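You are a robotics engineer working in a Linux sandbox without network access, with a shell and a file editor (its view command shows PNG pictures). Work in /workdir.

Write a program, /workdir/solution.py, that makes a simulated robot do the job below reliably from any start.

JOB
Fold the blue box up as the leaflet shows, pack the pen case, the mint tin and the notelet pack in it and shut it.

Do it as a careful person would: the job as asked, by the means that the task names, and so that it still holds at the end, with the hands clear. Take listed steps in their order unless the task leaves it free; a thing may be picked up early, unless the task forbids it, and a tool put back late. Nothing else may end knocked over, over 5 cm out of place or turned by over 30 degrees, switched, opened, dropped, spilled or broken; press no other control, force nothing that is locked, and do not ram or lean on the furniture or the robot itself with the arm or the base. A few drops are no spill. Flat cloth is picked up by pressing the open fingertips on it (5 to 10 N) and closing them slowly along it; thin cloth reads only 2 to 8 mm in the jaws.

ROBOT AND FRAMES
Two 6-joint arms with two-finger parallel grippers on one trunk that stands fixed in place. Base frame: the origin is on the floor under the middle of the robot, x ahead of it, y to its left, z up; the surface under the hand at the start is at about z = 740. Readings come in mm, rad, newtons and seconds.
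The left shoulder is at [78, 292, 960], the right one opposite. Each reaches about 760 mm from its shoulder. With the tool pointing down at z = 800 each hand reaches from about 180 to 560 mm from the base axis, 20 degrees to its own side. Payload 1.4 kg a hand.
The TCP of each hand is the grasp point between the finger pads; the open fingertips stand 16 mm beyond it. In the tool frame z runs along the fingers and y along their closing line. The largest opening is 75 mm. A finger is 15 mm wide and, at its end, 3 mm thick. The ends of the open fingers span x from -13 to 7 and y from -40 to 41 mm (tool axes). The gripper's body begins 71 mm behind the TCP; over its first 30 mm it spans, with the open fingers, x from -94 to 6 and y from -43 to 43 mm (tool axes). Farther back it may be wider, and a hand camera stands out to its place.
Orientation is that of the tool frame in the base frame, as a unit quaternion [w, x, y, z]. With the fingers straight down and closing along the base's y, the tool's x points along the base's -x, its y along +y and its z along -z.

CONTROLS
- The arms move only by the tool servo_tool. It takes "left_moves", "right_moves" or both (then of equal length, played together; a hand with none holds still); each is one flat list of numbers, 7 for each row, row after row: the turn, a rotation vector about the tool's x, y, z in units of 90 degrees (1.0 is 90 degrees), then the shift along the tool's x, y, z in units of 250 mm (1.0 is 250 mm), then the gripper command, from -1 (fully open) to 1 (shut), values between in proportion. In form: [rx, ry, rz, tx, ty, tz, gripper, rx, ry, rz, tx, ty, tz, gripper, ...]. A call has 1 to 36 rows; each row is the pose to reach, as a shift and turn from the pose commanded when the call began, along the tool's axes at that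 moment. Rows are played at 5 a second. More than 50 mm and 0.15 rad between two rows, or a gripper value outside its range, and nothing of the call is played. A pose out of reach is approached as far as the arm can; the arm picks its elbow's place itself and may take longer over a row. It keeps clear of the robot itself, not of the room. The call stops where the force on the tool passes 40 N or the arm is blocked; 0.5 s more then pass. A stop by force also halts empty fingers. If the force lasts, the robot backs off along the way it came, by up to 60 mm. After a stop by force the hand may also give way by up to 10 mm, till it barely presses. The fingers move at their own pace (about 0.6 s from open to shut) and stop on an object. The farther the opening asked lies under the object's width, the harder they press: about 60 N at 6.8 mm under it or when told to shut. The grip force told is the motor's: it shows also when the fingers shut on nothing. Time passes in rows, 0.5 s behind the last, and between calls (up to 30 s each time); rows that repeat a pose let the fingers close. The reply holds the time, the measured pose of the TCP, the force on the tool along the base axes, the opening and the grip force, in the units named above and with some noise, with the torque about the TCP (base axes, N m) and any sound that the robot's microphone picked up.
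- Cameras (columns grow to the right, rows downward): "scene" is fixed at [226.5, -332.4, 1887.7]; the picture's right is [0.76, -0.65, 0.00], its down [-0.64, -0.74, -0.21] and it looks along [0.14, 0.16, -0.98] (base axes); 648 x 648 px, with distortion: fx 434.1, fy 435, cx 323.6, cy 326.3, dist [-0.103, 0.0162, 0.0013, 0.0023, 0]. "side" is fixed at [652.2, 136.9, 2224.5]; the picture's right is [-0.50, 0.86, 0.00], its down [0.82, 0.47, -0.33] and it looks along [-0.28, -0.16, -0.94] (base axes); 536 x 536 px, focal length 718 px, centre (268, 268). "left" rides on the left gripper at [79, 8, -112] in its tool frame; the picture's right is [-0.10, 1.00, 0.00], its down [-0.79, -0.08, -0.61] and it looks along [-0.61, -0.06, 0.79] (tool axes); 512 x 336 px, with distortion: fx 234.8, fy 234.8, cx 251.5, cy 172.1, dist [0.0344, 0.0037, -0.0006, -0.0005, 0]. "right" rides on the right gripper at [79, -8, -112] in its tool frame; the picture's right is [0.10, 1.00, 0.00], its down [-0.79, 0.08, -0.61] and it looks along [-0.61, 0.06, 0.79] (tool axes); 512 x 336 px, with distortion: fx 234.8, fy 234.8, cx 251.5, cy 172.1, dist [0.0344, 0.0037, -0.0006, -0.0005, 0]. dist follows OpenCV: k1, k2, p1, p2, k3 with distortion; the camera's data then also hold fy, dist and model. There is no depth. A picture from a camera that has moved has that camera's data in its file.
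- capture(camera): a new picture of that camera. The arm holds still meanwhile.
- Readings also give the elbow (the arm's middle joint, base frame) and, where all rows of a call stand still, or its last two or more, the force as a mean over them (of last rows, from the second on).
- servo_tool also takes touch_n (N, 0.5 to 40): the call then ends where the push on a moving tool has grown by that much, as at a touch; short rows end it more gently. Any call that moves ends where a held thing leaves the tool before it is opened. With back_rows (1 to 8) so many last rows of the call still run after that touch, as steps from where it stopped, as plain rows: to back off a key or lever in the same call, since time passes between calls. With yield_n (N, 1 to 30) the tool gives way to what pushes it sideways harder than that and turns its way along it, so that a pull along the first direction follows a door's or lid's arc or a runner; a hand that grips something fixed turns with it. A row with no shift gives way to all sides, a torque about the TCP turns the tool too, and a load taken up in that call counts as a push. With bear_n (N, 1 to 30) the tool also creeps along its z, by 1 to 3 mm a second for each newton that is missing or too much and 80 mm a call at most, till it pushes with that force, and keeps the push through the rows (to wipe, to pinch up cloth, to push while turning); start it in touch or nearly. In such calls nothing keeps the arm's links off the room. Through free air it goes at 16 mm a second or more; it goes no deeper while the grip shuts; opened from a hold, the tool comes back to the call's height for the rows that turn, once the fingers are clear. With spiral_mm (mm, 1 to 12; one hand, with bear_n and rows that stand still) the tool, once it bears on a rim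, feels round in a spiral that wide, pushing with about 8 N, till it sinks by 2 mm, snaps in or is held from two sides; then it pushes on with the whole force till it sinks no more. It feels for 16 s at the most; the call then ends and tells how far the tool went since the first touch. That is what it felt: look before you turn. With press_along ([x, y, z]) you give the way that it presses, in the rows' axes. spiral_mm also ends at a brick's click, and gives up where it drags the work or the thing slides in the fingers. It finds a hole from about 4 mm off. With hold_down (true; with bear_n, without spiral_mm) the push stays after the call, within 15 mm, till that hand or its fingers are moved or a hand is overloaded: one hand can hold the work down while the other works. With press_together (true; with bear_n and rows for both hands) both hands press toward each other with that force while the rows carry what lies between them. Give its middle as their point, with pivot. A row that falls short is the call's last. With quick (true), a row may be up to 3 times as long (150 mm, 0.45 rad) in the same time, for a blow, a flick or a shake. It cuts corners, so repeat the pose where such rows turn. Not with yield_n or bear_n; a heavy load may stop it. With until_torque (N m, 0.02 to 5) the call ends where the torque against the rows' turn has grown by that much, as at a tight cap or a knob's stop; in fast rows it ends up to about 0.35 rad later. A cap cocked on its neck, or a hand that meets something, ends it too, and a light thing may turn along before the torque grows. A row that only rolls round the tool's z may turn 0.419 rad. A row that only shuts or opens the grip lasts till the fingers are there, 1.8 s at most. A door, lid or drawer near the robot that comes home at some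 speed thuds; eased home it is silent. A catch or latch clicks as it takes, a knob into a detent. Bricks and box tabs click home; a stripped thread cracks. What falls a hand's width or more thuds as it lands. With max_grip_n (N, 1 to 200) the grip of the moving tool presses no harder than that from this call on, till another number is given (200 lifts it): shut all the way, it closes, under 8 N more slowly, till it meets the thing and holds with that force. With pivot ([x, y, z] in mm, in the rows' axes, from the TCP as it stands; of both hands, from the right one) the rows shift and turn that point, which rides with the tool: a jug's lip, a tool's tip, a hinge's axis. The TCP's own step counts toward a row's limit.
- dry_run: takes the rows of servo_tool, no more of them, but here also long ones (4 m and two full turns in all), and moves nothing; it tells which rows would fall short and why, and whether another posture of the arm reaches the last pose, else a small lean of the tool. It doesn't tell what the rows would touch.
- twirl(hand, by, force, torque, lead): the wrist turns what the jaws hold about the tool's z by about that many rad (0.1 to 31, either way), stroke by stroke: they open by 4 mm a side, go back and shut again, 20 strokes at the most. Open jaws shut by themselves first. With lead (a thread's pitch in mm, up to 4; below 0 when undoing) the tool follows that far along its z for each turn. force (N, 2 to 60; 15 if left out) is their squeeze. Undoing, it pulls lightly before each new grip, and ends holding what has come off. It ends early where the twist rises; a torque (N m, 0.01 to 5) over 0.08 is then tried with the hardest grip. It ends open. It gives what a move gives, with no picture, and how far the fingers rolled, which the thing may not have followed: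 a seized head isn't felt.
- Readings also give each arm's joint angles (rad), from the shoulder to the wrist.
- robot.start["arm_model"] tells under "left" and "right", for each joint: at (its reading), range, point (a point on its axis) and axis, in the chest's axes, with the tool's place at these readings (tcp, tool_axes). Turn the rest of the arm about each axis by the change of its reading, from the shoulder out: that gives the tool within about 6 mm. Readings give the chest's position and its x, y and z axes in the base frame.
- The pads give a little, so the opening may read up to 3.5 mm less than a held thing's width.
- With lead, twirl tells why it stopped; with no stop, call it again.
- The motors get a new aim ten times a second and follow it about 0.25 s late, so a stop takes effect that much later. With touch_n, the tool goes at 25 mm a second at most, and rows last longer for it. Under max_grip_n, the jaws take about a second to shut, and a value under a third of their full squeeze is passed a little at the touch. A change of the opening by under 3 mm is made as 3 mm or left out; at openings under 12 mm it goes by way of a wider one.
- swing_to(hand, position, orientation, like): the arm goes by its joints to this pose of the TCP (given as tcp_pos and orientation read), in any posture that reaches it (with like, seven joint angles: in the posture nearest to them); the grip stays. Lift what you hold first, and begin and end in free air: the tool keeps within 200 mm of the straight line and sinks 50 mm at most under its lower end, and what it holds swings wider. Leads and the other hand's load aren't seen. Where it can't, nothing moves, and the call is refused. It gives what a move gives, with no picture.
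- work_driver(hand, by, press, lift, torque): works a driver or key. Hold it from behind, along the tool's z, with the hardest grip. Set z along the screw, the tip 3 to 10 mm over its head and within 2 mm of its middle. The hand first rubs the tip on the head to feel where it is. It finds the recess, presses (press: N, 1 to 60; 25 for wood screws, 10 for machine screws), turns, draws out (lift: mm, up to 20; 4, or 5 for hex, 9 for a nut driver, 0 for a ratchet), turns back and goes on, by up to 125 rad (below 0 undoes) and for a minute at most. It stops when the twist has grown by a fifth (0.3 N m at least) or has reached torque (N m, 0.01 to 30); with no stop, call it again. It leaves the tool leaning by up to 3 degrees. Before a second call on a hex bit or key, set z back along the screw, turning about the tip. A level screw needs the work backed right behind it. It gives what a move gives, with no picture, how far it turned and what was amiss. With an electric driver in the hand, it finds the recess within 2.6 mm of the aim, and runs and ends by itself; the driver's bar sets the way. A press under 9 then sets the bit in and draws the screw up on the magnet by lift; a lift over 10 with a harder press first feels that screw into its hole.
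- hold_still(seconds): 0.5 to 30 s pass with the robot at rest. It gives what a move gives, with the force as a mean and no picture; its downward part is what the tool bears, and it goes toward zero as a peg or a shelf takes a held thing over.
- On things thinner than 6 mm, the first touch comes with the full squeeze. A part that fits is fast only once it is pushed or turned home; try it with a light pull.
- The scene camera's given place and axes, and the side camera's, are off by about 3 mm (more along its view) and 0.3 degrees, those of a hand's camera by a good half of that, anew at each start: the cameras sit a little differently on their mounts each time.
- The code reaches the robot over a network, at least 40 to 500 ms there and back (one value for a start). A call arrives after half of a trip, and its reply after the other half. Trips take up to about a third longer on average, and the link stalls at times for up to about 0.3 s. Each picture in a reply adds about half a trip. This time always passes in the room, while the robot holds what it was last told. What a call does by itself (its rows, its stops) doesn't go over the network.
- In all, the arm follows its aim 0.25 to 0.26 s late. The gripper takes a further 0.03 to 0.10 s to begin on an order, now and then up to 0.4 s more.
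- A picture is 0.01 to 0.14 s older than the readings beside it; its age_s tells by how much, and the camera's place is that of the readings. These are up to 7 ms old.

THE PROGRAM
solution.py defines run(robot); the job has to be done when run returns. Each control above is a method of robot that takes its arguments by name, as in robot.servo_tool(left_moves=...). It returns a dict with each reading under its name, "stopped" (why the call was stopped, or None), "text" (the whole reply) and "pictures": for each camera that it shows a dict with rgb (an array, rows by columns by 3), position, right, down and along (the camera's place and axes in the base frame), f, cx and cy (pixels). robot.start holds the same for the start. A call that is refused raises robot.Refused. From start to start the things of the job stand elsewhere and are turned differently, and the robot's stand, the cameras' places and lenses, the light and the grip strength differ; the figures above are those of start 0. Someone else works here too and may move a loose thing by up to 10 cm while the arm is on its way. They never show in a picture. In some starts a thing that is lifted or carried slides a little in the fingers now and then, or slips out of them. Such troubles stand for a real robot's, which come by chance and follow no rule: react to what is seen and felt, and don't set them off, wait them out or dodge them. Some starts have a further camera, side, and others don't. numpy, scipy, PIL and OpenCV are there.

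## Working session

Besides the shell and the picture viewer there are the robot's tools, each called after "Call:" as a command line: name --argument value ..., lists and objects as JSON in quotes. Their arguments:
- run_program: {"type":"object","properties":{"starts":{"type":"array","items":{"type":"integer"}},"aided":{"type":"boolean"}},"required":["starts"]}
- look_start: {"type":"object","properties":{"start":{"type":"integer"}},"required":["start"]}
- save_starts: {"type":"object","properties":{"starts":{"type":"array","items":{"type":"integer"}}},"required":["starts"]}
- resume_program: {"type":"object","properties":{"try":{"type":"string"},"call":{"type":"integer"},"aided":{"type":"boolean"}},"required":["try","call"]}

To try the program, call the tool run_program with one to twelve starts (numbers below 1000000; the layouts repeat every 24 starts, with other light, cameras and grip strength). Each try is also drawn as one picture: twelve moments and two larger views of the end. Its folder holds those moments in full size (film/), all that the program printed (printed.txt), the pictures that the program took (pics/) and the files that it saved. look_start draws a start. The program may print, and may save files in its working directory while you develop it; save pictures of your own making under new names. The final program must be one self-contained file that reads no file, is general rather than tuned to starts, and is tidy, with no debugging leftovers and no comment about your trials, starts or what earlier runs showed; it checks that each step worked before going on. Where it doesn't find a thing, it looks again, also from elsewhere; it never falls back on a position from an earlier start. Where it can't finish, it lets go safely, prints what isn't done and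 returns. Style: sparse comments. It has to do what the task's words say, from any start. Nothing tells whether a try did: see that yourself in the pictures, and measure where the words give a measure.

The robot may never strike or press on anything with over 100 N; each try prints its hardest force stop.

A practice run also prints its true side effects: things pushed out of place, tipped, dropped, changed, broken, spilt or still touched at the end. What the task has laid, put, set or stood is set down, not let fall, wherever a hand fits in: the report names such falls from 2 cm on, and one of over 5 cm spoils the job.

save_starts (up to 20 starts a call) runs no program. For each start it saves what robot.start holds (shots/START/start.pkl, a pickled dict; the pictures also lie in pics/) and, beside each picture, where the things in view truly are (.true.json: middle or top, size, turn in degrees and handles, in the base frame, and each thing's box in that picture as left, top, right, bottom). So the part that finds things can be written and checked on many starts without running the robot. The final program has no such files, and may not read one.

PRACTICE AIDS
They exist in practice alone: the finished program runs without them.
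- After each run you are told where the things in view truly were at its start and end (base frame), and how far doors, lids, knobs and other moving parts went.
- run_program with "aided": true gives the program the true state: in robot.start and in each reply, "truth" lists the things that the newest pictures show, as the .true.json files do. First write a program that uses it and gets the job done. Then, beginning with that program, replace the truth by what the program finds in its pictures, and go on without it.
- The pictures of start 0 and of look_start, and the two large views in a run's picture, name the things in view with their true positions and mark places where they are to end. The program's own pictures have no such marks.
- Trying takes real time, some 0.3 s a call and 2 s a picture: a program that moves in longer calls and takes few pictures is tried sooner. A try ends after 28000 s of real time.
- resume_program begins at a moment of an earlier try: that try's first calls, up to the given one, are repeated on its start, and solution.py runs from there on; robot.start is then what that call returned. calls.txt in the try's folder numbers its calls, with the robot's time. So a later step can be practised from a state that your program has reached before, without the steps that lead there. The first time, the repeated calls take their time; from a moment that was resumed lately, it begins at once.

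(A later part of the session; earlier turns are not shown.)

Call:
run_program --starts '[123,101,103,107,109,110,112,113,114,117,118,119]'

```text
start 123: the program ran to its end; ended at 886 s after 532 calls; force stops 0; side effects: none; picture: runs/067_start123/film.png
truly, at the start (base frame, mm): blue box middle [390.0, -7.0, 741.0], turned -148.0 degrees; pen case middle [391.0, -467.0, 750.0], turned 2.0 degrees; blue box inside top [390.0, -8.0, 743.0], turned -148.0 degrees; mint tin middle [556.0, 240.0, 750.0], turned 49.0 degrees; notelet pack middle [567.0, 367.0, 749.0], turned -87.0 degrees; blue box inner wall middle [298.0, 137.0, 741.0], turned to 0.0 degrees (shut 90.0, open 0.0); blue box wall top middle [313.0, 114.0, 741.0], turned to -0.0 degrees (shut 90.0, open 0.0); blue box right side middle [288.0, -72.0, 741.0], turned to 0.0 degrees (shut 90.0, open 0.0); blue box right back ear middle [350.0, -169.0, 741.0], turned to 0.0 degrees (shut 90.0, open 0.0); blue box front wall middle [327.0, 91.0, 741.0], turned to -0.0 degrees (shut 90.0, open 0.0); blue box left front ear middle [428.0, 157.0, 741.0], turned to -0.0 degrees (shut 90.0, open 0.0); blue box right front ear middle [225.0, 28.0, 741.0], turned to -0.0 degrees (shut 90.0, open 0.0); blue box back wall middle [452.0, -105.0, 741.0], turned to -0.0 degrees (shut 90.0, open 0.0); blue box right lid wing middle [419.0, -260.0, 741.0], turned to 0.0 degrees (shut 90.0, open 0.0); blue box lid middle [511.0, -198.0, 741.0], turned to 0.0 degrees (shut 90.0, open 0.0); blue box left side middle [491.0, 58.0, 741.0], turned to 0.0 degrees (shut 90.0, open 0.0)
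truly, at the end (base frame, mm): blue box middle [391.0, 111.0, 741.0], turned -179.0 degrees; pen case middle [397.0, 67.0, 753.0], turned 0.0 degrees; blue box inside top [391.0, 109.0, 743.0], turned -179.0 degrees; mint tin middle [433.0, 133.0, 753.0], turned -88.0 degrees; notelet pack middle [347.0, 133.0, 752.0], turned 93.0 degrees; blue box right front ear middle [322.0, 198.0, 766.0], turned to 89.6 degrees (shut 90.0, open 0.0); blue box wall top middle [389.0, 199.0, 790.0], turned to 85.7 degrees (shut 90.0, open 0.0); blue box front wall middle [389.0, 203.0, 766.0], turned to 89.4 degrees (shut 90.0, open 0.0); blue box inner wall middle [389.0, 196.0, 766.0], turned to 93.5 degrees (shut 90.0, open 0.0); blue box lid flap middle [389.0, 191.0, 763.0], turned to 85.1 degrees (shut 90.0, open 0.0); blue box right side middle [294.0, 109.0, 766.0], turned to 89.6 degrees (shut 90.0, open 0.0); blue box right lid wing middle [298.0, 105.0, 767.0], turned to 88.0 degrees (shut 90.0, open 0.0); blue box left front ear middle [457.0, 200.0, 766.0], turned to 89.6 degrees (shut 90.0, open 0.0); blue box lid middle [391.0, 104.0, 786.0], turned to 94.6 degrees (shut 90.0, open 0.0); blue box right back ear middle [323.0, 21.0, 766.0], turned to 89.4 degrees (shut 90.0, open 0.0); blue box left lid wing middle [483.0, 108.0, 767.0], turned to 88.9 degrees (shut 90.0, open 0.0)
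truly, parts that move: blue box inner wall turns from 90 (shut) to 0 (open) degrees: 0 at the start, 0 to 110.1 on the way, 93.5 at the end; blue box wall top turns from 90 (shut) to 0 (open) degrees: -0 at the start, -0 to 97.4 on the way, 85.7 at the end; blue box right side turns from 90 (shut) to 0 (open) degrees: 0 at the start, 0 to 142.5 on the way, 89.6 at the end; blue box right back ear turns from 90 (shut) to 0 (open) degrees: 0 at the start, -13.9 to 149.5 on the way, 89.4 at the end; blue box front wall turns from 90 (shut) to 0 (open) degrees: -0 at the start, -1.1 to 90.6 on the way, 89.4 at the end; blue box left front ear turns from 90 (shut) to 0 (open) degrees: -0 at the start, -25.4 to 148.4 on the way, 89.6 at the end; blue box right front ear turns from 90 (shut) to 0 (open) degrees: -0 at the start, -13.7 to 149.2 on the way, 89.6 at the end; blue box back wall turns from 90 (shut) to 0 (open) degrees: -0 at the start, -2 to 90.5 on the way, 87.5 at the end

start 101: the program ran to its end; ended at 923 s after 543 calls; force stops 0; side effects: none; picture: runs/067_start101/film.png
truly, at the start (base frame, mm): blue box middle [517.0, 112.0, 741.0], turned 159.0 degrees; pen case middle [464.0, -366.0, 750.0], turned 134.0 degrees; blue box inside top [516.0, 110.0, 743.0], turned 159.0 degrees; mint tin middle [541.0, 385.0, 750.0], turned 83.0 degrees; notelet pack middle [374.0, 408.0, 749.0], turned -35.0 degrees; blue box right lid wing middle [331.0, -62.0, 741.0], turned to 0.0 degrees (shut 90.0, open 0.0); blue box right front ear middle [447.0, 265.0, 741.0], turned to -0.0 degrees (shut 90.0, open 0.0); blue box right back ear middle [363.0, 48.0, 741.0], turned to 0.0 degrees (shut 90.0, open 0.0); blue box right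 side middle [404.0, 155.0, 741.0], turned to 0.0 degrees (shut 90.0, open 0.0); blue box lid middle [435.0, -99.0, 741.0], turned to 0.0 degrees (shut 90.0, open 0.0); blue box lid flap middle [397.0, -198.0, 741.0], turned to 0.0 degrees (shut 90.0, open 0.0); blue box front wall middle [559.0, 219.0, 741.0], turned to -0.0 degrees (shut 90.0, open 0.0); blue box wall top middle [569.0, 245.0, 741.0], turned to -0.0 degrees (shut 90.0, open 0.0); blue box inner wall middle [578.0, 270.0, 741.0], turned to 0.0 degrees (shut 90.0, open 0.0); blue box back wall middle [475.0, 4.0, 741.0], turned to -0.0 degrees (shut 90.0, open 0.0); blue box left lid wing middle [537.0, -142.0, 741.0], turned to 0.0 degrees (shut 90.0, open 0.0)
truly, at the end (base frame, mm): blue box middle [389.0, 114.0, 741.0], turned -180.0 degrees; pen case middle [391.0, 70.0, 753.0], turned 180.0 degrees; blue box inside top [389.0, 112.0, 743.0], turned -180.0 degrees; notelet pack middle [344.0, 135.0, 752.0], turned -90.0 degrees; blue box wall top middle [388.0, 202.0, 790.0], turned to 85.0 degrees (shut 90.0, open 0.0); blue box front wall middle [388.0, 206.0, 766.0], turned to 89.4 degrees (shut 90.0, open 0.0); blue box inner wall middle [388.0, 198.0, 767.0], turned to 94.1 degrees (shut 90.0, open 0.0); blue box lid flap middle [388.0, 194.0, 763.0], turned to 85.1 degrees (shut 90.0, open 0.0); blue box right side middle [292.0, 113.0, 766.0], turned to 89.6 degrees (shut 90.0, open 0.0); blue box right lid wing middle [296.0, 109.0, 767.0], turned to 88.7 degrees (shut 90.0, open 0.0); blue box left front ear middle [456.0, 203.0, 766.0], turned to 89.6 degrees (shut 90.0, open 0.0); blue box lid middle [389.0, 107.0, 786.0], turned to 94.6 degrees (shut 90.0, open 0.0); blue box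 right back ear middle [319.0, 25.0, 766.0], turned to 89.4 degrees (shut 90.0, open 0.0); blue box left lid wing middle [481.0, 110.0, 767.0], turned to 88.9 degrees (shut 90.0, open 0.0); blue box left side middle [485.0, 114.0, 766.0], turned to 89.6 degrees (shut 90.0, open 0.0); blue box back wall middle [389.0, 21.0, 766.0], turned to 87.5 degrees (shut 90.0, open 0.0)
truly, parts that move: blue box right lid wing turns from 90 (shut) to 0 (open) degrees: 0 at the start, 0 to 149.8 on the way, 88.7 at the end; blue box right front ear turns from 90 (shut) to 0 (open) degrees: -0 at the start, -16.2 to 149.9 on the way, 89.6 at the end; blue box right back ear turns from 90 (shut) to 0 (open) degrees: 0 at the start, -16.6 to 149.7 on the way, 89.4 at the end; blue box right side turns from 90 (shut) to 0 (open) degrees: 0 at the start, 0 to 143.4 on the way, 89.6 at the end; blue box lid turns from 90 (shut) to 0 (open) degrees: 0 at the start, -0.3 to 94.6 on the way, 94.6 at the end; blue box lid flap turns from 90 (shut) to 0 (open) degrees: 0 at the start, -13.2 to 133.2 on the way, 85.1 at the end; blue box front wall turns from 90 (shut) to 0 (open) degrees: -0 at the start, -0.2 to 90.6 on the way, 89.4 at the end; blue box wall top turns from 90 (shut) to 0 (open) degrees: -0 at the start, -0.1 to 98.3 on the way, 85 at the end

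start 103: the program ran to its end; ended at 912 s after 525 calls; force stops 0; side effects: none; picture: runs/067_start103/film.png
truly, at the start (base frame, mm): blue box middle [425.0, -87.0, 741.0], turned 168.0 degrees; pen case middle [434.0, -548.0, 750.0], turned -135.0 degrees; blue box inside top [425.0, -89.0, 743.0], turned 168.0 degrees; mint tin middle [307.0, 336.0, 750.0], turned 86.0 degrees; notelet pack middle [422.0, 164.0, 749.0], turned 11.0 degrees; blue box right front ear middle [331.0, 52.0, 741.0], turned to -0.0 degrees (shut 90.0, open 0.0); blue box right side middle [307.0, -63.0, 741.0], turned to 0.0 degrees (shut 90.0, open 0.0); blue box back wall middle [401.0, -201.0, 741.0], turned to -0.0 degrees (shut 90.0, open 0.0); blue box lid middle [379.0, -309.0, 741.0], turned to 0.0 degrees (shut 90.0, open 0.0); blue box right back ear middle [283.0, -176.0, 741.0], turned to 0.0 degrees (shut 90.0, open 0.0); blue box front wall middle [448.0, 26.0, 741.0], turned to -0.0 degrees (shut 90.0, open 0.0); blue box right lid wing middle [270.0, -289.0, 741.0], turned to 0.0 degrees (shut 90.0, open 0.0); blue box wall top middle [454.0, 53.0, 741.0], turned to -0.0 degrees (shut 90.0, open 0.0); blue box inner wall middle [460.0, 79.0, 741.0], turned to 0.0 degrees (shut 90.0, open 0.0); blue box left back ear middle [519.0, -225.0, 741.0], turned to 0.0 degrees (shut 90.0, open 0.0); blue box left lid wing middle [486.0, -335.0, 741.0], turned to 0.0 degrees (shut 90.0, open 0.0)
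truly, at the end (base frame, mm): blue box middle [380.0, 120.0, 741.0], turned -179.0 degrees; pen case middle [385.0, 72.0, 753.0], turned 1.0 degrees; blue box inside top [380.0, 119.0, 743.0], turned -179.0 degrees; mint tin middle [422.0, 147.0, 753.0], turned -89.0 degrees; blue box right front ear middle [311.0, 207.0, 766.0], turned to 89.6 degrees (shut 90.0, open 0.0); blue box wall top middle [378.0, 209.0, 790.0], turned to 85.4 degrees (shut 90.0, open 0.0); blue box front wall middle [378.0, 212.0, 766.0], turned to 89.4 degrees (shut 90.0, open 0.0); blue box inner wall middle [378.0, 205.0, 766.0], turned to 93.8 degrees (shut 90.0, open 0.0); blue box lid flap middle [378.0, 201.0, 763.0], turned to 85.1 degrees (shut 90.0, open 0.0); blue box right side middle [283.0, 118.0, 766.0], turned to 89.6 degrees (shut 90.0, open 0.0); blue box right lid wing middle [288.0, 114.0, 767.0], turned to 88.4 degrees (shut 90.0, open 0.0); blue box left front ear middle [446.0, 210.0, 766.0], turned to 89.6 degrees (shut 90.0, open 0.0); blue box lid middle [380.0, 113.0, 786.0], turned to 94.7 degrees (shut 90.0, open 0.0); blue box right back ear middle [312.0, 30.0, 766.0], turned to 89.4 degrees (shut 90.0, open 0.0); blue box left lid wing middle [472.0, 118.0, 767.0], turned to 89.3 degrees (shut 90.0, open 0.0); blue box left side middle [477.0, 123.0, 766.0], turned to 89.6 degrees (shut 90.0, open 0.0)
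truly, parts that move: blue box right front ear turns from 90 (shut) to 0 (open) degrees: -0 at the start, -15.9 to 150 on the way, 89.6 at the end; blue box right side turns from 90 (shut) to 0 (open) degrees: 0 at the start, 0 to 143.3 on the way, 89.6 at the end; blue box back wall turns from 90 (shut) to 0 (open) degrees: -0 at the start, -2 to 90.5 on the way, 87.5 at the end; blue box lid turns from 90 (shut) to 0 (open) degrees: 0 at the start, -0.7 to 94.7 on the way, 94.7 at the end; blue box right back ear turns from 90 (shut) to 0 (open) degrees: 0 at the start, -16.3 to 149.6 on the way, 89.4 at the end; blue box front wall turns from 90 (shut) to 0 (open) degrees: -0 at the start, -0.5 to 90.5 on the way, 89.4 at the end; blue box right lid wing turns from 90 (shut) to 0 (open) degrees: 0 at the start, 0 to 149.3 on the way, 88.4 at the end; blue box wall top turns from 90 (shut) to 0 (open) degrees: -0 at the start, -0.1 to 97.7 on the way, 85.4 at the end

start 107: the program ran to its end; ended at 930 s after 540 calls; force stops 2, the hardest at 40 N; side effects: none; picture: runs/067_start107/film.png
truly, at the start (base frame, mm): blue box middle [401.0, -122.0, 741.0], turned 152.0 degrees; pen case middle [530.0, -421.0, 750.0], turned 157.0 degrees; blue box inside top [401.0, -124.0, 743.0], turned 152.0 degrees; mint tin middle [262.0, 185.0, 750.0], turned -32.0 degrees; notelet pack middle [503.0, 173.0, 749.0], turned -79.0 degrees; blue box back wall middle [346.0, -224.0, 741.0], turned to -0.0 degrees (shut 90.0, open 0.0); blue box right back ear middle [241.0, -167.0, 741.0], turned to 0.0 degrees (shut 90.0, open 0.0); blue box right side middle [295.0, -65.0, 741.0], turned to 0.0 degrees (shut 90.0, open 0.0); blue box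 left back ear middle [453.0, -281.0, 741.0], turned to 0.0 degrees (shut 90.0, open 0.0); blue box lid middle [294.0, -322.0, 741.0], turned to 0.0 degrees (shut 90.0, open 0.0); blue box left side middle [508.0, -180.0, 741.0], turned to 0.0 degrees (shut 90.0, open 0.0); blue box right lid wing middle [195.0, -272.0, 741.0], turned to 0.0 degrees (shut 90.0, open 0.0); blue box left lid wing middle [390.0, -377.0, 741.0], turned to 0.0 degrees (shut 90.0, open 0.0); blue box front wall middle [456.0, -21.0, 741.0], turned to -0.0 degrees (shut 90.0, open 0.0); blue box right front ear middle [351.0, 38.0, 741.0], turned to -0.0 degrees (shut 90.0, open 0.0); blue box wall top middle [469.0, 4.0, 741.0], turned to -0.0 degrees (shut 90.0, open 0.0)
truly, at the end (base frame, mm): blue box middle [391.0, 117.0, 741.0], turned -179.0 degrees; pen case middle [392.0, 72.0, 753.0], turned 179.0 degrees; blue box inside top [391.0, 116.0, 743.0], turned -179.0 degrees; mint tin middle [432.0, 147.0, 753.0], turned 91.0 degrees; notelet pack middle [347.0, 139.0, 752.0], turned -89.0 degrees; blue box right front ear middle [322.0, 204.0, 766.0], turned to 89.6 degrees (shut 90.0, open 0.0); blue box wall top middle [389.0, 206.0, 790.0], turned to 86.2 degrees (shut 90.0, open 0.0); blue box front wall middle [389.0, 209.0, 766.0], turned to 89.4 degrees (shut 90.0, open 0.0); blue box inner wall middle [389.0, 202.0, 766.0], turned to 92.9 degrees (shut 90.0, open 0.0); blue box lid flap middle [389.0, 198.0, 764.0], turned to 85.3 degrees (shut 90.0, open 0.0); blue box right side middle [294.0, 115.0, 766.0], turned to 89.6 degrees (shut 90.0, open 0.0); blue box right lid wing middle [299.0, 111.0, 768.0], turned to 88.9 degrees (shut 90.0, open 0.0); blue box left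 front ear middle [456.0, 207.0, 766.0], turned to 89.6 degrees (shut 90.0, open 0.0); blue box lid middle [391.0, 110.0, 787.0], turned to 94.4 degrees (shut 90.0, open 0.0); blue box right back ear middle [323.0, 28.0, 766.0], turned to 89.4 degrees (shut 90.0, open 0.0); blue box left lid wing middle [483.0, 115.0, 768.0], turned to 88.8 degrees (shut 90.0, open 0.0)
truly, parts that move: blue box back wall turns from 90 (shut) to 0 (open) degrees: -0 at the start, -2 to 90.5 on the way, 87.5 at the end; blue box right back ear turns from 90 (shut) to 0 (open) degrees: 0 at the start, -17.1 to 150.1 on the way, 89.4 at the end; blue box right side turns from 90 (shut) to 0 (open) degrees: 0 at the start, 0 to 143.6 on the way, 89.6 at the end; blue box left back ear turns from 90 (shut) to 0 (open) degrees: 0 at the start, -25.2 to 149.3 on the way, 89.4 at the end; blue box lid turns from 90 (shut) to 0 (open) degrees: 0 at the start, -0.4 to 94.4 on the way, 94.4 at the end; blue box left side turns from 90 (shut) to 0 (open) degrees: 0 at the start, 0 to 146.6 on the way, 89.6 at the end; blue box right lid wing turns from 90 (shut) to 0 (open) degrees: 0 at the start, 0 to 149.9 on the way, 88.9 at the end; blue box left lid wing turns from 90 (shut) to 0 (open) degrees: 0 at the start, 0 to 149.9 on the way, 88.8 at the end

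start 109: the program ran to its end; ended at 1016 s after 528 calls; force stops 0; side effects: none; picture: runs/067_start109/film.png
truly, at the start (base frame, mm): blue box middle [423.0, -59.0, 741.0], turned -173.0 degrees; pen case middle [368.0, -504.0, 750.0], turned -171.0 degrees; blue box inside top [423.0, -61.0, 743.0], turned -173.0 degrees; mint tin middle [483.0, 285.0, 750.0], turned 78.0 degrees; notelet pack middle [363.0, 291.0, 749.0], turned 121.0 degrees; blue box right back ear middle [317.0, -187.0, 741.0], turned to 0.0 degrees (shut 90.0, open 0.0); blue box back wall middle [437.0, -174.0, 741.0], turned to -0.0 degrees (shut 90.0, open 0.0); blue box right lid wing middle [340.0, -300.0, 741.0], turned to 0.0 degrees (shut 90.0, open 0.0); blue box right side middle [303.0, -73.0, 741.0], turned to 0.0 degrees (shut 90.0, open 0.0); blue box lid middle [450.0, -284.0, 741.0], turned to 0.0 degrees (shut 90.0, open 0.0); blue box right front ear middle [290.0, 44.0, 741.0], turned to -0.0 degrees (shut 90.0, open 0.0); blue box inner wall middle [403.0, 110.0, 741.0], turned to 0.0 degrees (shut 90.0, open 0.0); blue box wall top middle [406.0, 83.0, 741.0], turned to -0.0 degrees (shut 90.0, open 0.0); blue box front wall middle [410.0, 56.0, 741.0], turned to -0.0 degrees (shut 90.0, open 0.0); blue box left back ear middle [556.0, -159.0, 741.0], turned to 0.0 degrees (shut 90.0, open 0.0); blue box lid flap middle [462.0, -389.0, 741.0], turned to 0.0 degrees (shut 90.0, open 0.0)
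truly, at the end (base frame, mm): blue box middle [392.0, 111.0, 741.0], turned -180.0 degrees; pen case middle [396.0, 66.0, 753.0], turned -180.0 degrees; blue box inside top [392.0, 110.0, 743.0], turned -180.0 degrees; mint tin middle [435.0, 134.0, 753.0], turned -89.0 degrees; notelet pack middle [349.0, 134.0, 752.0], turned 91.0 degrees; blue box right front ear middle [324.0, 199.0, 766.0], turned to 89.6 degrees (shut 90.0, open 0.0); blue box wall top middle [392.0, 200.0, 790.0], turned to 85.7 degrees (shut 90.0, open 0.0); blue box front wall middle [392.0, 203.0, 766.0], turned to 89.4 degrees (shut 90.0, open 0.0); blue box inner wall middle [392.0, 196.0, 766.0], turned to 93.4 degrees (shut 90.0, open 0.0); blue box lid flap middle [392.0, 191.0, 763.0], turned to 85.1 degrees (shut 90.0, open 0.0); blue box right side middle [296.0, 111.0, 766.0], turned to 89.6 degrees (shut 90.0, open 0.0); blue box right lid wing middle [300.0, 106.0, 767.0], turned to 88.4 degrees (shut 90.0, open 0.0); blue box left front ear middle [459.0, 200.0, 766.0], turned to 89.6 degrees (shut 90.0, open 0.0); blue box lid middle [393.0, 104.0, 786.0], turned to 94.6 degrees (shut 90.0, open 0.0); blue box right back ear middle [323.0, 22.0, 766.0], turned to 89.4 degrees (shut 90.0, open 0.0); blue box left lid wing middle [485.0, 107.0, 767.0], turned to 88.6 degrees (shut 90.0, open 0.0)
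truly, parts that move: blue box right back ear turns from 90 (shut) to 0 (open) degrees: 0 at the start, -17.4 to 149 on the way, 89.4 at the end; blue box back wall turns from 90 (shut) to 0 (open) degrees: -0 at the start, -2 to 90.5 on the way, 87.5 at the end; blue box right lid wing turns from 90 (shut) to 0 (open) degrees: 0 at the start, 0 to 149.3 on the way, 88.4 at the end; blue box right side turns from 90 (shut) to 0 (open) degrees: 0 at the start, 0 to 143.7 on the way, 89.6 at the end; blue box lid turns from 90 (shut) to 0 (open) degrees: 0 at the start, -0.8 to 94.7 on the way, 94.6 at the end; blue box right front ear turns from 90 (shut) to 0 (open) degrees: -0 at the start, -17.1 to 149.3 on the way, 89.6 at the end; blue box inner wall turns from 90 (shut) to 0 (open) degrees: 0 at the start, 0 to 109.2 on the way, 93.4 at the end; blue box wall top turns from 90 (shut) to 0 (open) degrees: -0 at the start, -0 to 97.2 on the way, 85.7 at the end

start 110: the program ran to its end; ended at 159 s after 90 calls; force stops 0; side effects: none; picture: runs/067_start110/film.png
truly, at the start (base frame, mm): blue box middle [409.0, 78.0, 741.0], turned -173.0 degrees; pen case middle [553.0, -381.0, 750.0], turned 26.0 degrees; blue box inside top [410.0, 77.0, 743.0], turned -173.0 degrees; mint tin middle [667.0, 364.0, 750.0], turned 72.0 degrees; notelet pack middle [354.0, 324.0, 749.0], turned 27.0 degrees; blue box right back ear middle [303.0, -50.0, 741.0], turned to 0.0 degrees (shut 90.0, open 0.0); blue box right lid wing middle [326.0, -162.0, 741.0], turned to 0.0 degrees (shut 90.0, open 0.0); blue box back wall middle [423.0, -37.0, 741.0], turned to -0.0 degrees (shut 90.0, open 0.0); blue box lid middle [436.0, -146.0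, 741.0], turned to 0.0 degrees (shut 90.0, open 0.0); blue box right front ear middle [276.0, 181.0, 741.0], turned to -0.0 degrees (shut 90.0, open 0.0); blue box right side middle [290.0, 65.0, 741.0], turned to 0.0 degrees (shut 90.0, open 0.0); blue box front wall middle [396.0, 193.0, 741.0], turned to -0.0 degrees (shut 90.0, open 0.0); blue box wall top middle [393.0, 221.0, 741.0], turned to -0.0 degrees (shut 90.0, open 0.0); blue box lid flap middle [448.0, -252.0, 741.0], turned to 0.0 degrees (shut 90.0, open 0.0); blue box inner wall middle [390.0, 247.0, 741.0], turned to 0.0 degrees (shut 90.0, open 0.0); blue box left lid wing middle [546.0, -137.0, 741.0], turned to 0.0 degrees (shut 90.0, open 0.0)
truly, at the end (base frame, mm): blue box middle [409.0, 78.0, 741.0], turned -173.0 degrees; pen case middle [553.0, -381.0, 750.0], turned 26.0 degrees; blue box inside top [410.0, 77.0, 743.0], turned -173.0 degrees; mint tin middle [731.0, 350.0, 750.0], turned 51.0 degrees; notelet pack middle [354.0, 324.0, 749.0], turned 27.0 degrees; blue box right front ear middle [276.0, 181.0, 741.0], turned to -0.0 degrees (shut 90.0, open 0.0); blue box inner wall middle [390.0, 247.0, 741.0], turned to 0.0 degrees (shut 90.0, open 0.0); blue box wall top middle [393.0, 221.0, 741.0], turned to -0.0 degrees (shut 90.0, open 0.0); blue box right lid wing middle [326.0, -162.0, 741.0], turned to 0.0 degrees (shut 90.0, open 0.0); blue box front wall middle [396.0, 193.0, 741.0], turned to -0.0 degrees (shut 90.0, open 0.0); blue box lid flap middle [448.0, -252.0, 741.0], turned to 0.0 degrees (shut 90.0, open 0.0); blue box lid middle [436.0, -146.0, 741.0], turned to 0.0 degrees (shut 90.0, open 0.0); blue box right side middle [290.0, 65.0, 741.0], turned to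 0.0 degrees (shut 90.0, open 0.0); blue box right back ear middle [303.0, -50.0, 741.0], turned to 0.0 degrees (shut 90.0, open 0.0); blue box left front ear middle [516.0, 209.0, 741.0], turned to -0.0 degrees (shut 90.0, open 0.0); blue box back wall middle [423.0, -37.0, 741.0], turned to -0.0 degrees (shut 90.0, open 0.0)
truly, parts that move: blue box right back ear turns from 90 (shut) to 0 (open) degrees: 0 at the start, 0 to 0 on the way, 0 at the end; blue box right lid wing turns from 90 (shut) to 0 (open) degrees: 0 at the start, 0 to 0 on the way, 0 at the end; blue box back wall turns from 90 (shut) to 0 (open) degrees: -0 at the start, -0 to -0 on the way, -0 at the end; blue box lid turns from 90 (shut) to 0 (open) degrees: 0 at the start, 0 to 0 on the way, 0 at the end; blue box right front ear turns from 90 (shut) to 0 (open) degrees: -0 at the start, -0 to -0 on the way, -0 at the end; blue box right side turns from 90 (shut) to 0 (open) degrees: 0 at the start, 0 to 0 on the way, 0 at the end; blue box front wall turns from 90 (shut) to 0 (open) degrees: -0 at the start, -0 to -0 on the way, -0 at the end; blue box wall top turns from 90 (shut) to 0 (open) degrees: -0 at the start, -0 to -0 on the way, -0 at the end
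Could not set the mint tin aside: no hand reaches it. Not done: set the mint tin aside, set the notelet pack aside, fold a side up, fold the other side up, fold an ear in, fold an ear in, fold an ear in, fold an ear in, lift the front wall, fold the front wall up, fold the inner wall down, lock the front wall, fold the back wall up, fold a wing in, fold a wing in, fold the flap in, pack the pen case, pack the mint tin, pack the notelet pack, check the contents, shut the lid, take the hands away

start 112: the program ran to its end; ended at 893 s after 525 calls; force stops 0; side effects: none; picture: runs/067_start112/film.png
truly, at the start (base frame, mm): blue box middle [447.0, -133.0, 741.0], turned 32.0 degrees; pen case middle [448.0, -433.0, 750.0], turned 77.0 degrees; blue box inside top [446.0, -131.0, 743.0], turned 32.0 degrees; mint tin middle [518.0, 213.0, 750.0], turned 27.0 degrees; notelet pack middle [564.0, 364.0, 749.0], turned 61.0 degrees; blue box left back ear middle [284.0, -98.0, 741.0], turned to 0.0 degrees (shut 90.0, open 0.0); blue box left side middle [344.0, -196.0, 741.0], turned to 0.0 degrees (shut 90.0, open 0.0); blue box back wall middle [386.0, -34.0, 741.0], turned to -0.0 degrees (shut 90.0, open 0.0); blue box left lid wing middle [231.0, 4.0, 741.0], turned to 0.0 degrees (shut 90.0, open 0.0); blue box left front ear middle [406.0, -296.0, 741.0], turned to -0.0 degrees (shut 90.0, open 0.0); blue box lid middle [327.0, 59.0, 741.0], turned to -0.0 degrees (shut 90.0, open 0.0); blue box front wall middle [508.0, -231.0, 741.0], turned to -0.0 degrees (shut 90.0, open 0.0); blue box right back ear middle [488.0, 29.0, 741.0], turned to 0.0 degrees (shut 90.0, open 0.0); blue box wall top middle [522.0, -254.0,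 741.0], turned to -0.0 degrees (shut 90.0, open 0.0); blue box right side middle [549.0, -69.0, 741.0], turned to 0.0 degrees (shut 90.0, open 0.0); blue box inner wall middle [537.0, -277.0, 741.0], turned to 0.0 degrees (shut 90.0, open 0.0)
truly, at the end (base frame, mm): blue box middle [393.0, -120.0, 741.0], turned -2.0 degrees; pen case middle [391.0, -159.0, 753.0], turned -1.0 degrees; blue box inside top [393.0, -118.0, 743.0], turned -2.0 degrees; mint tin middle [434.0, -84.0, 753.0], turned 87.0 degrees; notelet pack middle [352.0, -90.0, 752.0], turned -91.0 degrees; blue box left front ear middle [323.0, -207.0, 766.0], turned to 89.6 degrees (shut 90.0, open 0.0); blue box wall top middle [390.0, -208.0, 790.0], turned to 84.7 degrees (shut 90.0, open 0.0); blue box front wall middle [390.0, -212.0, 766.0], turned to 89.4 degrees (shut 90.0, open 0.0); blue box inner wall middle [390.0, -205.0, 767.0], turned to 94.4 degrees (shut 90.0, open 0.0); blue box lid flap middle [390.0, -200.0, 764.0], turned to 85.2 degrees (shut 90.0, open 0.0); blue box left side middle [296.0, -117.0, 766.0], turned to 89.6 degrees (shut 90.0, open 0.0); blue box left lid wing middle [300.0, -113.0, 768.0], turned to 88.6 degrees (shut 90.0, open 0.0); blue box right front ear middle [458.0, -210.0, 766.0], turned to 89.6 degrees (shut 90.0, open 0.0); blue box lid middle [393.0, -113.0, 786.0], turned to 94.5 degrees (shut 90.0, open 0.0); blue box left back ear middle [325.0, -30.0, 766.0], turned to 89.4 degrees (shut 90.0, open 0.0); blue box right lid wing middle [485.0, -118.0, 768.0], turned to 89.0 degrees (shut 90.0, open 0.0)
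truly, parts that move: blue box left back ear turns from 90 (shut) to 0 (open) degrees: 0 at the start, -16.1 to 149.9 on the way, 89.4 at the end; blue box left side turns from 90 (shut) to 0 (open) degrees: 0 at the start, 0 to 143.2 on the way, 89.6 at the end; blue box back wall turns from 90 (shut) to 0 (open) degrees: -0 at the start, -1.9 to 90.5 on the way, 87.5 at the end; blue box left lid wing turns from 90 (shut) to 0 (open) degrees: 0 at the start, 0 to 149.6 on the way, 88.6 at the end; blue box left front ear turns from 90 (shut) to 0 (open) degrees: -0 at the start, -15.3 to 149.4 on the way, 89.6 at the end; blue box lid turns from 90 (shut) to 0 (open) degrees: -0 at the start, -0.6 to 94.5 on the way, 94.5 at the end; blue box front wall turns from 90 (shut) to 0 (open) degrees: -0 at the start, -1.1 to 90.5 on the way, 89.4 at the end; blue box right back ear turns from 90 (shut) to 0 (open) degrees: 0 at the start, -23.8 to 149.5 on the way, 89.4 at the end

start 113: the program ran to its end; ended at 925 s after 584 calls; force stops 3, the hardest at 40 N; side effects: none; picture: runs/067_start113/film.png
truly, at the start (base frame, mm): blue box middle [431.0, 209.0, 741.0], turned -162.0 degrees; pen case middle [435.0, -248.0, 750.0], turned 139.0 degrees; blue box inside top [432.0, 207.0, 743.0], turned -162.0 degrees; mint tin middle [533.0, 453.0, 750.0], turned -69.0 degrees; notelet pack middle [428.0, 473.0, 749.0], turned 175.0 degrees; blue box right front ear middle [280.0, 283.0, 741.0], turned to -0.0 degrees (shut 90.0, open 0.0); blue box wall top middle [386.0, 345.0, 741.0], turned to -0.0 degrees (shut 90.0, open 0.0); blue box inner wall middle [378.0, 371.0, 741.0], turned to 0.0 degrees (shut 90.0, open 0.0);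 blue box right back ear middle [353.0, 62.0, 741.0], turned to 0.0 degrees (shut 90.0, open 0.0); blue box front wall middle [395.0, 319.0, 741.0], turned to -0.0 degrees (shut 90.0, open 0.0); blue box right lid wing middle [398.0, -44.0, 741.0], turned to 0.0 degrees (shut 90.0, open 0.0); blue box right side middle [316.0, 171.0, 741.0], turned to 0.0 degrees (shut 90.0, open 0.0); blue box left front ear middle [509.0, 358.0, 741.0], turned to -0.0 degrees (shut 90.0, open 0.0); blue box back wall middle [467.0, 99.0, 741.0], turned to -0.0 degrees (shut 90.0, open 0.0); blue box lid middle [502.0, -6.0, 741.0], turned to 0.0 degrees (shut 90.0, open 0.0); blue box left side middle [546.0, 247.0, 741.0], turned to 0.0 degrees (shut 90.0, open 0.0)
truly, at the end (base frame, mm): blue box middle [395.0, 117.0, 741.0], turned -179.0 degrees; pen case middle [399.0, 73.0, 753.0], turned -180.0 degrees; blue box inside top [395.0, 115.0, 743.0], turned -179.0 degrees; mint tin middle [437.0, 149.0, 753.0], turned 92.0 degrees; notelet pack middle [353.0, 140.0, 752.0], turned 92.0 degrees; blue box right front ear middle [326.0, 204.0, 766.0], turned to 89.6 degrees (shut 90.0, open 0.0); blue box wall top middle [393.0, 205.0, 790.0], turned to 86.9 degrees (shut 90.0, open 0.0); blue box front wall middle [393.0, 209.0, 766.0], turned to 89.4 degrees (shut 90.0, open 0.0); blue box inner wall middle [393.0, 202.0, 766.0], turned to 92.2 degrees (shut 90.0, open 0.0); blue box lid flap middle [393.0, 197.0, 764.0], turned to 85.2 degrees (shut 90.0, open 0.0); blue box right side middle [299.0, 115.0, 766.0], turned to 89.6 degrees (shut 90.0, open 0.0); blue box right lid wing middle [303.0, 110.0, 768.0], turned to 88.2 degrees (shut 90.0, open 0.0); blue box left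 front ear middle [461.0, 207.0, 766.0], turned to 89.6 degrees (shut 90.0, open 0.0); blue box lid middle [396.0, 110.0, 786.0], turned to 94.5 degrees (shut 90.0, open 0.0); blue box right back ear middle [328.0, 27.0, 766.0], turned to 89.4 degrees (shut 90.0, open 0.0); blue box left lid wing middle [488.0, 115.0, 768.0], turned to 89.3 degrees (shut 90.0, open 0.0)
truly, parts that move: blue box right front ear turns from 90 (shut) to 0 (open) degrees: -0 at the start, -14.9 to 149.1 on the way, 89.6 at the end; blue box wall top turns from 90 (shut) to 0 (open) degrees: -0 at the start, -0 to 101.8 on the way, 86.9 at the end; blue box inner wall turns from 90 (shut) to 0 (open) degrees: 0 at the start, -0.8 to 110.5 on the way, 92.2 at the end; blue box right back ear turns from 90 (shut) to 0 (open) degrees: 0 at the start, -15.3 to 149.2 on the way, 89.4 at the end; blue box front wall turns from 90 (shut) to 0 (open) degrees: -0 at the start, -1.1 to 90.6 on the way, 89.4 at the end; blue box right lid wing turns from 90 (shut) to 0 (open) degrees: 0 at the start, 0 to 148.9 on the way, 88.2 at the end; blue box right side turns from 90 (shut) to 0 (open) degrees: 0 at the start, 0 to 143.1 on the way, 89.6 at the end; blue box left front ear turns from 90 (shut) to 0 (open) degrees: -0 at the start, -24 to 149.3 on the way, 89.6 at the end

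start 114: the program ran to its end; ended at 912 s after 516 calls; force stops 2, the hardest at 40 N; side effects: none; picture: runs/067_start114/film.png
truly, at the start (base frame, mm): blue box middle [369.0, -93.0, 741.0], turned -143.0 degrees; pen case middle [395.0, -486.0, 750.0], turned -167.0 degrees; blue box inside top [370.0, -94.0, 743.0], turned -143.0 degrees; mint tin middle [533.0, 162.0, 750.0], turned 63.0 degrees; notelet pack middle [486.0, 274.0, 749.0], turned -108.0 degrees; blue box inner wall middle [267.0, 43.0, 741.0], turned to 0.0 degrees (shut 90.0, open 0.0); blue box left front ear middle [395.0, 74.0, 741.0], turned to -0.0 degrees (shut 90.0, open 0.0); blue box wall top middle [283.0, 22.0, 741.0], turned to -0.0 degrees (shut 90.0, open 0.0); blue box front wall middle [300.0, 0.0, 741.0], turned to -0.0 degrees (shut 90.0, open 0.0); blue box right side middle [273.0, -165.0, 741.0], turned to 0.0 degrees (shut 90.0, open 0.0); blue box right back ear middle [342.0, -257.0, 741.0], turned to 0.0 degrees (shut 90.0, open 0.0); blue box left side middle [466.0, -20.0, 741.0], turned to 0.0 degrees (shut 90.0, open 0.0); blue box right front ear middle [202.0, -71.0, 741.0], turned to -0.0 degrees (shut 90.0, open 0.0); blue box back wall middle [439.0, -185.0, 741.0], turned to -0.0 degrees (shut 90.0, open 0.0); blue box right lid wing middle [418.0, -343.0, 741.0], turned to 0.0 degrees (shut 90.0, open 0.0); blue box lid middle [505.0, -274.0, 741.0], turned to 0.0 degrees (shut 90.0, open 0.0)
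truly, at the end (base frame, mm): blue box middle [394.0, 107.0, 741.0], turned 180.0 degrees; pen case middle [434.0, -575.0, 750.0], turned -167.0 degrees; blue box inside top [394.0, 105.0, 743.0], turned 180.0 degrees; mint tin middle [409.0, 338.0, 750.0], turned -151.0 degrees; notelet pack middle [526.0, 338.0, 749.0], turned 60.0 degrees; blue box lid flap middle [394.0, -154.0, 890.0], turned to 78.6 degrees (shut 90.0, open 0.0); blue box right front ear middle [327.0, 196.0, 766.0], turned to 89.6 degrees (shut 90.0, open 0.0); blue box wall top middle [395.0, 196.0, 790.0], turned to 85.7 degrees (shut 90.0, open 0.0); blue box front wall middle [395.0, 199.0, 766.0], turned to 89.4 degrees (shut 90.0, open 0.0); blue box inner wall middle [395.0, 192.0, 766.0], turned to 93.4 degrees (shut 90.0, open 0.0); blue box right lid wing middle [301.0, -85.0, 837.0], turned to 88.2 degrees (shut 90.0, open 0.0); blue box right side middle [297.0, 107.0, 766.0], turned to 89.1 degrees (shut 90.0, open 0.0); blue box lid middle [394.0, -94.0, 820.0], turned to 3.9 degrees (shut 90.0, open 0.0); blue box left lid wing middle [486.0, -85.0, 837.0], turned to 89.4 degrees (shut 90.0, open 0.0); blue box right back ear middle [324.0, 18.0, 766.0], turned to 88.5 degrees (shut 90.0, open 0.0); blue box left side middle [491.0, 107.0, 766.0], turned to 89.1 degrees (shut 90.0, open 0.0)
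truly, parts that move: blue box inner wall turns from 90 (shut) to 0 (open) degrees: 0 at the start, 0 to 109.4 on the way, 93.4 at the end; blue box left front ear turns from 90 (shut) to 0 (open) degrees: -0 at the start, -25.1 to 149.2 on the way, 89.6 at the end; blue box wall top turns from 90 (shut) to 0 (open) degrees: -0 at the start, -0 to 97.9 on the way, 85.7 at the end; blue box front wall turns from 90 (shut) to 0 (open) degrees: -0 at the start, -0.1 to 90.5 on the way, 89.4 at the end; blue box right side turns from 90 (shut) to 0 (open) degrees: 0 at the start, 0 to 143.4 on the way, 89.1 at the end; blue box right back ear turns from 90 (shut) to 0 (open) degrees: 0 at the start, -16.7 to 149.6 on the way, 88.5 at the end; blue box left side turns from 90 (shut) to 0 (open) degrees: 0 at the start, 0 to 146.7 on the way, 89.1 at the end; blue box right front ear turns from 90 (shut) to 0 (open) degrees: -0 at the start, -16.3 to 149.2 on the way, 89.6 at the end
Could not pack the pen case: no hand reaches it. Not done: pack the pen case, pack the mint tin, pack the notelet pack, check the contents, shut the lid, take the hands away

start 117: the program ran to its end; ended at 1011 s after 537 calls; force stops 0; side effects: none; picture: runs/067_start117/film.png
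truly, at the start (base frame, mm): blue box middle [380.0, 84.0, 741.0], turned 165.0 degrees; pen case middle [490.0, -388.0, 750.0], turned 53.0 degrees; blue box inside top [380.0, 82.0, 743.0], turned 165.0 degrees; mint tin middle [587.0, 263.0, 750.0], turned 92.0 degrees; notelet pack middle [354.0, 365.0, 749.0], turned 161.0 degrees; blue box lid middle [320.0, -134.0, 741.0], turned to 0.0 degrees (shut 90.0, open 0.0); blue box right front ear middle [295.0, 229.0, 741.0], turned to -0.0 degrees (shut 90.0, open 0.0); blue box back wall middle [349.0, -28.0, 741.0], turned to -0.0 degrees (shut 90.0, open 0.0); blue box inner wall middle [426.0, 248.0, 741.0], turned to 0.0 degrees (shut 90.0, open 0.0); blue box wall top middle [419.0, 222.0, 741.0], turned to -0.0 degrees (shut 90.0, open 0.0); blue box right lid wing middle [212.0, -108.0, 741.0], turned to 0.0 degrees (shut 90.0, open 0.0); blue box front wall middle [411.0, 195.0, 741.0], turned to -0.0 degrees (shut 90.0, open 0.0); blue box left lid wing middle [426.0, -167.0, 741.0], turned to 0.0 degrees (shut 90.0, open 0.0); blue box lid flap middle [292.0, -236.0, 741.0], turned to 0.0 degrees (shut 90.0, open 0.0); blue box right back ear middle [233.0, 5.0, 741.0], turned to 0.0 degrees (shut 90.0, open 0.0); blue box left back ear middle [466.0, -59.0, 741.0], turned to 0.0 degrees (shut 90.0, open 0.0)
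truly, at the end (base frame, mm): blue box middle [397.0, 115.0, 741.0], turned -179.0 degrees; pen case middle [398.0, 69.0, 753.0], turned 0.0 degrees; blue box inside top [397.0, 113.0, 743.0], turned -179.0 degrees; mint tin middle [438.0, 136.0, 753.0], turned -88.0 degrees; notelet pack middle [354.0, 140.0, 752.0], turned 90.0 degrees; blue box right front ear middle [328.0, 202.0, 766.0], turned to 89.6 degrees (shut 90.0, open 0.0); blue box wall top middle [395.0, 203.0, 790.0], turned to 86.7 degrees (shut 90.0, open 0.0); blue box front wall middle [395.0, 207.0, 766.0], turned to 89.4 degrees (shut 90.0, open 0.0); blue box inner wall middle [395.0, 199.0, 766.0], turned to 92.4 degrees (shut 90.0, open 0.0); blue box lid flap middle [395.0, 195.0, 764.0], turned to 85.3 degrees (shut 90.0, open 0.0); blue box right side middle [300.0, 113.0, 766.0], turned to 89.6 degrees (shut 90.0, open 0.0); blue box right lid wing middle [304.0, 109.0, 768.0], turned to 88.2 degrees (shut 90.0, open 0.0); blue box left front ear middle [463.0, 204.0, 766.0], turned to 89.6 degrees (shut 90.0, open 0.0); blue box lid middle [397.0, 108.0, 787.0], turned to 94.4 degrees (shut 90.0, open 0.0); blue box right back ear middle [329.0, 25.0, 766.0], turned to 89.4 degrees (shut 90.0, open 0.0); blue box left lid wing middle [489.0, 112.0, 768.0], turned to 89.2 degrees (shut 90.0, open 0.0)
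truly, parts that move: blue box lid turns from 90 (shut) to 0 (open) degrees: 0 at the start, -0.4 to 94.4 on the way, 94.4 at the end; blue box right front ear turns from 90 (shut) to 0 (open) degrees: -0 at the start, -14.3 to 149.4 on the way, 89.6 at the end; blue box back wall turns from 90 (shut) to 0 (open) degrees: -0 at the start, -1.9 to 90.5 on the way, 87.5 at the end; blue box inner wall turns from 90 (shut) to 0 (open) degrees: 0 at the start, -0.1 to 109.2 on the way, 92.4 at the end; blue box wall top turns from 90 (shut) to 0 (open) degrees: -0 at the start, -0 to 101.4 on the way, 86.7 at the end; blue box right lid wing turns from 90 (shut) to 0 (open) degrees: 0 at the start, 0 to 148.8 on the way, 88.2 at the end; blue box front wall turns from 90 (shut) to 0 (open) degrees: -0 at the start, -0.2 to 90.6 on the way, 89.4 at the end; blue box left lid wing turns from 90 (shut) to 0 (open) degrees: 0 at the start, 0 to 150.5 on the way, 89.2 at the end

start 118: the program ran to its end; ended at 994 s after 611 calls; force stops 9, the hardest at 40 N; side effects: none; picture: runs/067_start118/film.png
truly, at the start (base frame, mm): blue box middle [409.0, 120.0, 741.0], turned 174.0 degrees; pen case middle [337.0, -337.0, 750.0], turned 70.0 degrees; blue box inside top [409.0, 119.0, 743.0], turned 174.0 degrees; mint tin middle [261.0, 372.0, 750.0], turned -102.0 degrees; notelet pack middle [405.0, 409.0, 749.0], turned -178.0 degrees; blue box right front ear middle [301.0, 249.0, 741.0], turned to -0.0 degrees (shut 90.0, open 0.0); blue box front wall middle [420.0, 235.0, 741.0], turned to -0.0 degrees (shut 90.0, open 0.0); blue box wall top middle [423.0, 263.0, 741.0], turned to -0.0 degrees (shut 90.0, open 0.0); blue box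 right side middle [289.0, 132.0, 741.0], turned to 0.0 degrees (shut 90.0, open 0.0); blue box inner wall middle [426.0, 289.0, 741.0], turned to 0.0 degrees (shut 90.0, open 0.0); blue box lid flap middle [377.0, -211.0, 741.0], turned to 0.0 degrees (shut 90.0, open 0.0); blue box right back ear middle [278.0, 17.0, 741.0], turned to 0.0 degrees (shut 90.0, open 0.0); blue box left front ear middle [541.0, 226.0, 741.0], turned to -0.0 degrees (shut 90.0, open 0.0); blue box back wall middle [398.0, 5.0, 741.0], turned to -0.0 degrees (shut 90.0, open 0.0); blue box left side middle [529.0, 109.0, 741.0], turned to 0.0 degrees (shut 90.0, open 0.0); blue box lid middle [388.0, -105.0, 741.0], turned to 0.0 degrees (shut 90.0, open 0.0)
truly, at the end (base frame, mm): blue box middle [388.0, 119.0, 741.0], turned -179.0 degrees; pen case middle [391.0, 74.0, 753.0], turned 180.0 degrees; blue box inside top [388.0, 117.0, 743.0], turned -179.0 degrees; notelet pack middle [345.0, 142.0, 752.0], turned 92.0 degrees; blue box right front ear middle [319.0, 206.0, 766.0], turned to 89.6 degrees (shut 90.0, open 0.0); blue box wall top middle [386.0, 207.0, 790.0], turned to 87.1 degrees (shut 90.0, open 0.0); blue box front wall middle [386.0, 211.0, 766.0], turned to 89.4 degrees (shut 90.0, open 0.0); blue box inner wall middle [386.0, 204.0, 766.0], turned to 92.1 degrees (shut 90.0, open 0.0); blue box lid flap middle [386.0, 199.0, 763.0], turned to 85.8 degrees (shut 90.0, open 0.0); blue box right side middle [291.0, 117.0, 766.0], turned to 89.6 degrees (shut 90.0, open 0.0); blue box right lid wing middle [296.0, 113.0, 767.0], turned to 88.1 degrees (shut 90.0, open 0.0); blue box left front ear middle [454.0, 209.0, 766.0], turned to 89.6 degrees (shut 90.0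, open 0.0); blue box lid middle [388.0, 112.0, 786.0], turned to 94.0 degrees (shut 90.0, open 0.0); blue box right back ear middle [320.0, 29.0, 766.0], turned to 89.7 degrees (shut 90.0, open 0.0); blue box left lid wing middle [481.0, 117.0, 767.0], turned to 87.8 degrees (shut 90.0, open 0.0); blue box left side middle [485.0, 121.0, 766.0], turned to 89.6 degrees (shut 90.0, open 0.0)
truly, parts that move: blue box right front ear turns from 90 (shut) to 0 (open) degrees: -0 at the start, -14.9 to 149.3 on the way, 89.6 at the end; blue box front wall turns from 90 (shut) to 0 (open) degrees: -0 at the start, -0.3 to 90.5 on the way, 89.4 at the end; blue box wall top turns from 90 (shut) to 0 (open) degrees: -0 at the start, -0 to 100.3 on the way, 87.1 at the end; blue box right side turns from 90 (shut) to 0 (open) degrees: 0 at the start, 0 to 143.1 on the way, 89.6 at the end; blue box inner wall turns from 90 (shut) to 0 (open) degrees: 0 at the start, 0 to 110.7 on the way, 92.1 at the end; blue box lid flap turns from 90 (shut) to 0 (open) degrees: 0 at the start, -10.7 to 133.2 on the way, 85.8 at the end; blue box right back ear turns from 90 (shut) to 0 (open) degrees: 0 at the start, -15.3 to 150.1 on the way, 89.7 at the end; blue box left front ear turns from 90 (shut) to 0 (open) degrees: -0 at the start, -22.5 to 148.8 on the way, 89.6 at the end

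start 119: the program ran to its end; ended at 955 s after 526 calls; force stops 0; side effects: none; picture: runs/067_start119/film.png
truly, at the start (base frame, mm): blue box middle [441.0, -51.0, 741.0], turned 168.0 degrees; pen case middle [441.0, -552.0, 750.0], turned -26.0 degrees; blue box inside top [441.0, -53.0, 743.0], turned 168.0 degrees; mint tin middle [522.0, 250.0, 750.0], turned 53.0 degrees; notelet pack middle [296.0, 157.0, 749.0], turned -139.0 degrees; blue box right lid wing middle [286.0, -253.0, 741.0], turned to 0.0 degrees (shut 90.0, open 0.0); blue box lid middle [395.0, -273.0, 741.0], turned to 0.0 degrees (shut 90.0, open 0.0); blue box right back ear middle [300.0, -139.0, 741.0], turned to 0.0 degrees (shut 90.0, open 0.0); blue box back wall middle [418.0, -165.0, 741.0], turned to -0.0 degrees (shut 90.0, open 0.0); blue box right front ear middle [347.0, 88.0, 741.0], turned to -0.0 degrees (shut 90.0, open 0.0); blue box right side middle [323.0, -27.0, 741.0], turned to 0.0 degrees (shut 90.0, open 0.0); blue box lid flap middle [374.0, -377.0, 741.0], turned to 0.0 degrees (shut 90.0, open 0.0); blue box left lid wing middle [503.0, -298.0, 741.0], turned to 0.0 degrees (shut 90.0, open 0.0); blue box left back ear middle [536.0, -188.0, 741.0], turned to 0.0 degrees (shut 90.0, open 0.0); blue box front wall middle [465.0, 62.0, 741.0], turned to -0.0 degrees (shut 90.0, open 0.0); blue box wall top middle [470.0, 89.0, 741.0], turned to -0.0 degrees (shut 90.0, open 0.0)
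truly, at the end (base frame, mm): blue box middle [394.0, 125.0, 741.0], turned 178.0 degrees; pen case middle [392.0, 77.0, 753.0], turned -2.0 degrees; blue box inside top [394.0, 123.0, 743.0], turned 178.0 degrees; mint tin middle [436.0, 149.0, 753.0], turned 90.0 degrees; notelet pack middle [352.0, 151.0, 752.0], turned 89.0 degrees; blue box right front ear middle [329.0, 215.0, 766.0], turned to 89.6 degrees (shut 90.0, open 0.0); blue box wall top middle [397.0, 213.0, 790.0], turned to 85.6 degrees (shut 90.0, open 0.0); blue box front wall middle [397.0, 216.0, 766.0], turned to 89.4 degrees (shut 90.0, open 0.0); blue box inner wall middle [396.0, 209.0, 766.0], turned to 93.5 degrees (shut 90.0, open 0.0); blue box lid flap middle [396.0, 205.0, 763.0], turned to 85.8 degrees (shut 90.0, open 0.0); blue box right side middle [297.0, 128.0, 766.0], turned to 89.5 degrees (shut 90.0, open 0.0); blue box right lid wing middle [302.0, 123.0, 767.0], turned to 89.3 degrees (shut 90.0, open 0.0); blue box lid middle [394.0, 118.0, 786.0], turned to 94.0 degrees (shut 90.0, open 0.0); blue box left front ear middle [464.0, 211.0, 766.0], turned to 89.6 degrees (shut 90.0, open 0.0); blue box right back ear middle [322.0, 38.0, 766.0], turned to 89.5 degrees (shut 90.0, open 0.0); blue box left lid wing middle [486.0, 118.0, 767.0], turned to 89.2 degrees (shut 90.0, open 0.0)
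truly, parts that move: blue box right lid wing turns from 90 (shut) to 0 (open) degrees: 0 at the start, 0 to 150.5 on the way, 89.3 at the end; blue box lid turns from 90 (shut) to 0 (open) degrees: 0 at the start, -0.6 to 94 on the way, 94 at the end; blue box right back ear turns from 90 (shut) to 0 (open) degrees: 0 at the start, -14.9 to 149.6 on the way, 89.5 at the end; blue box back wall turns from 90 (shut) to 0 (open) degrees: -0 at the start, -2 to 90.5 on the way, 88.1 at the end; blue box right front ear turns from 90 (shut) to 0 (open) degrees: -0 at the start, -14.6 to 149.7 on the way, 89.6 at the end; blue box right side turns from 90 (shut) to 0 (open) degrees: 0 at the start, 0 to 143 on the way, 89.5 at the end; blue box lid flap turns from 90 (shut) to 0 (open) degrees: 0 at the start, -9.7 to 132.2 on the way, 85.8 at the end; blue box left lid wing turns from 90 (shut) to 0 (open) degrees: 0 at the start, 0 to 150.3 on the way, 89.2 at the end
```

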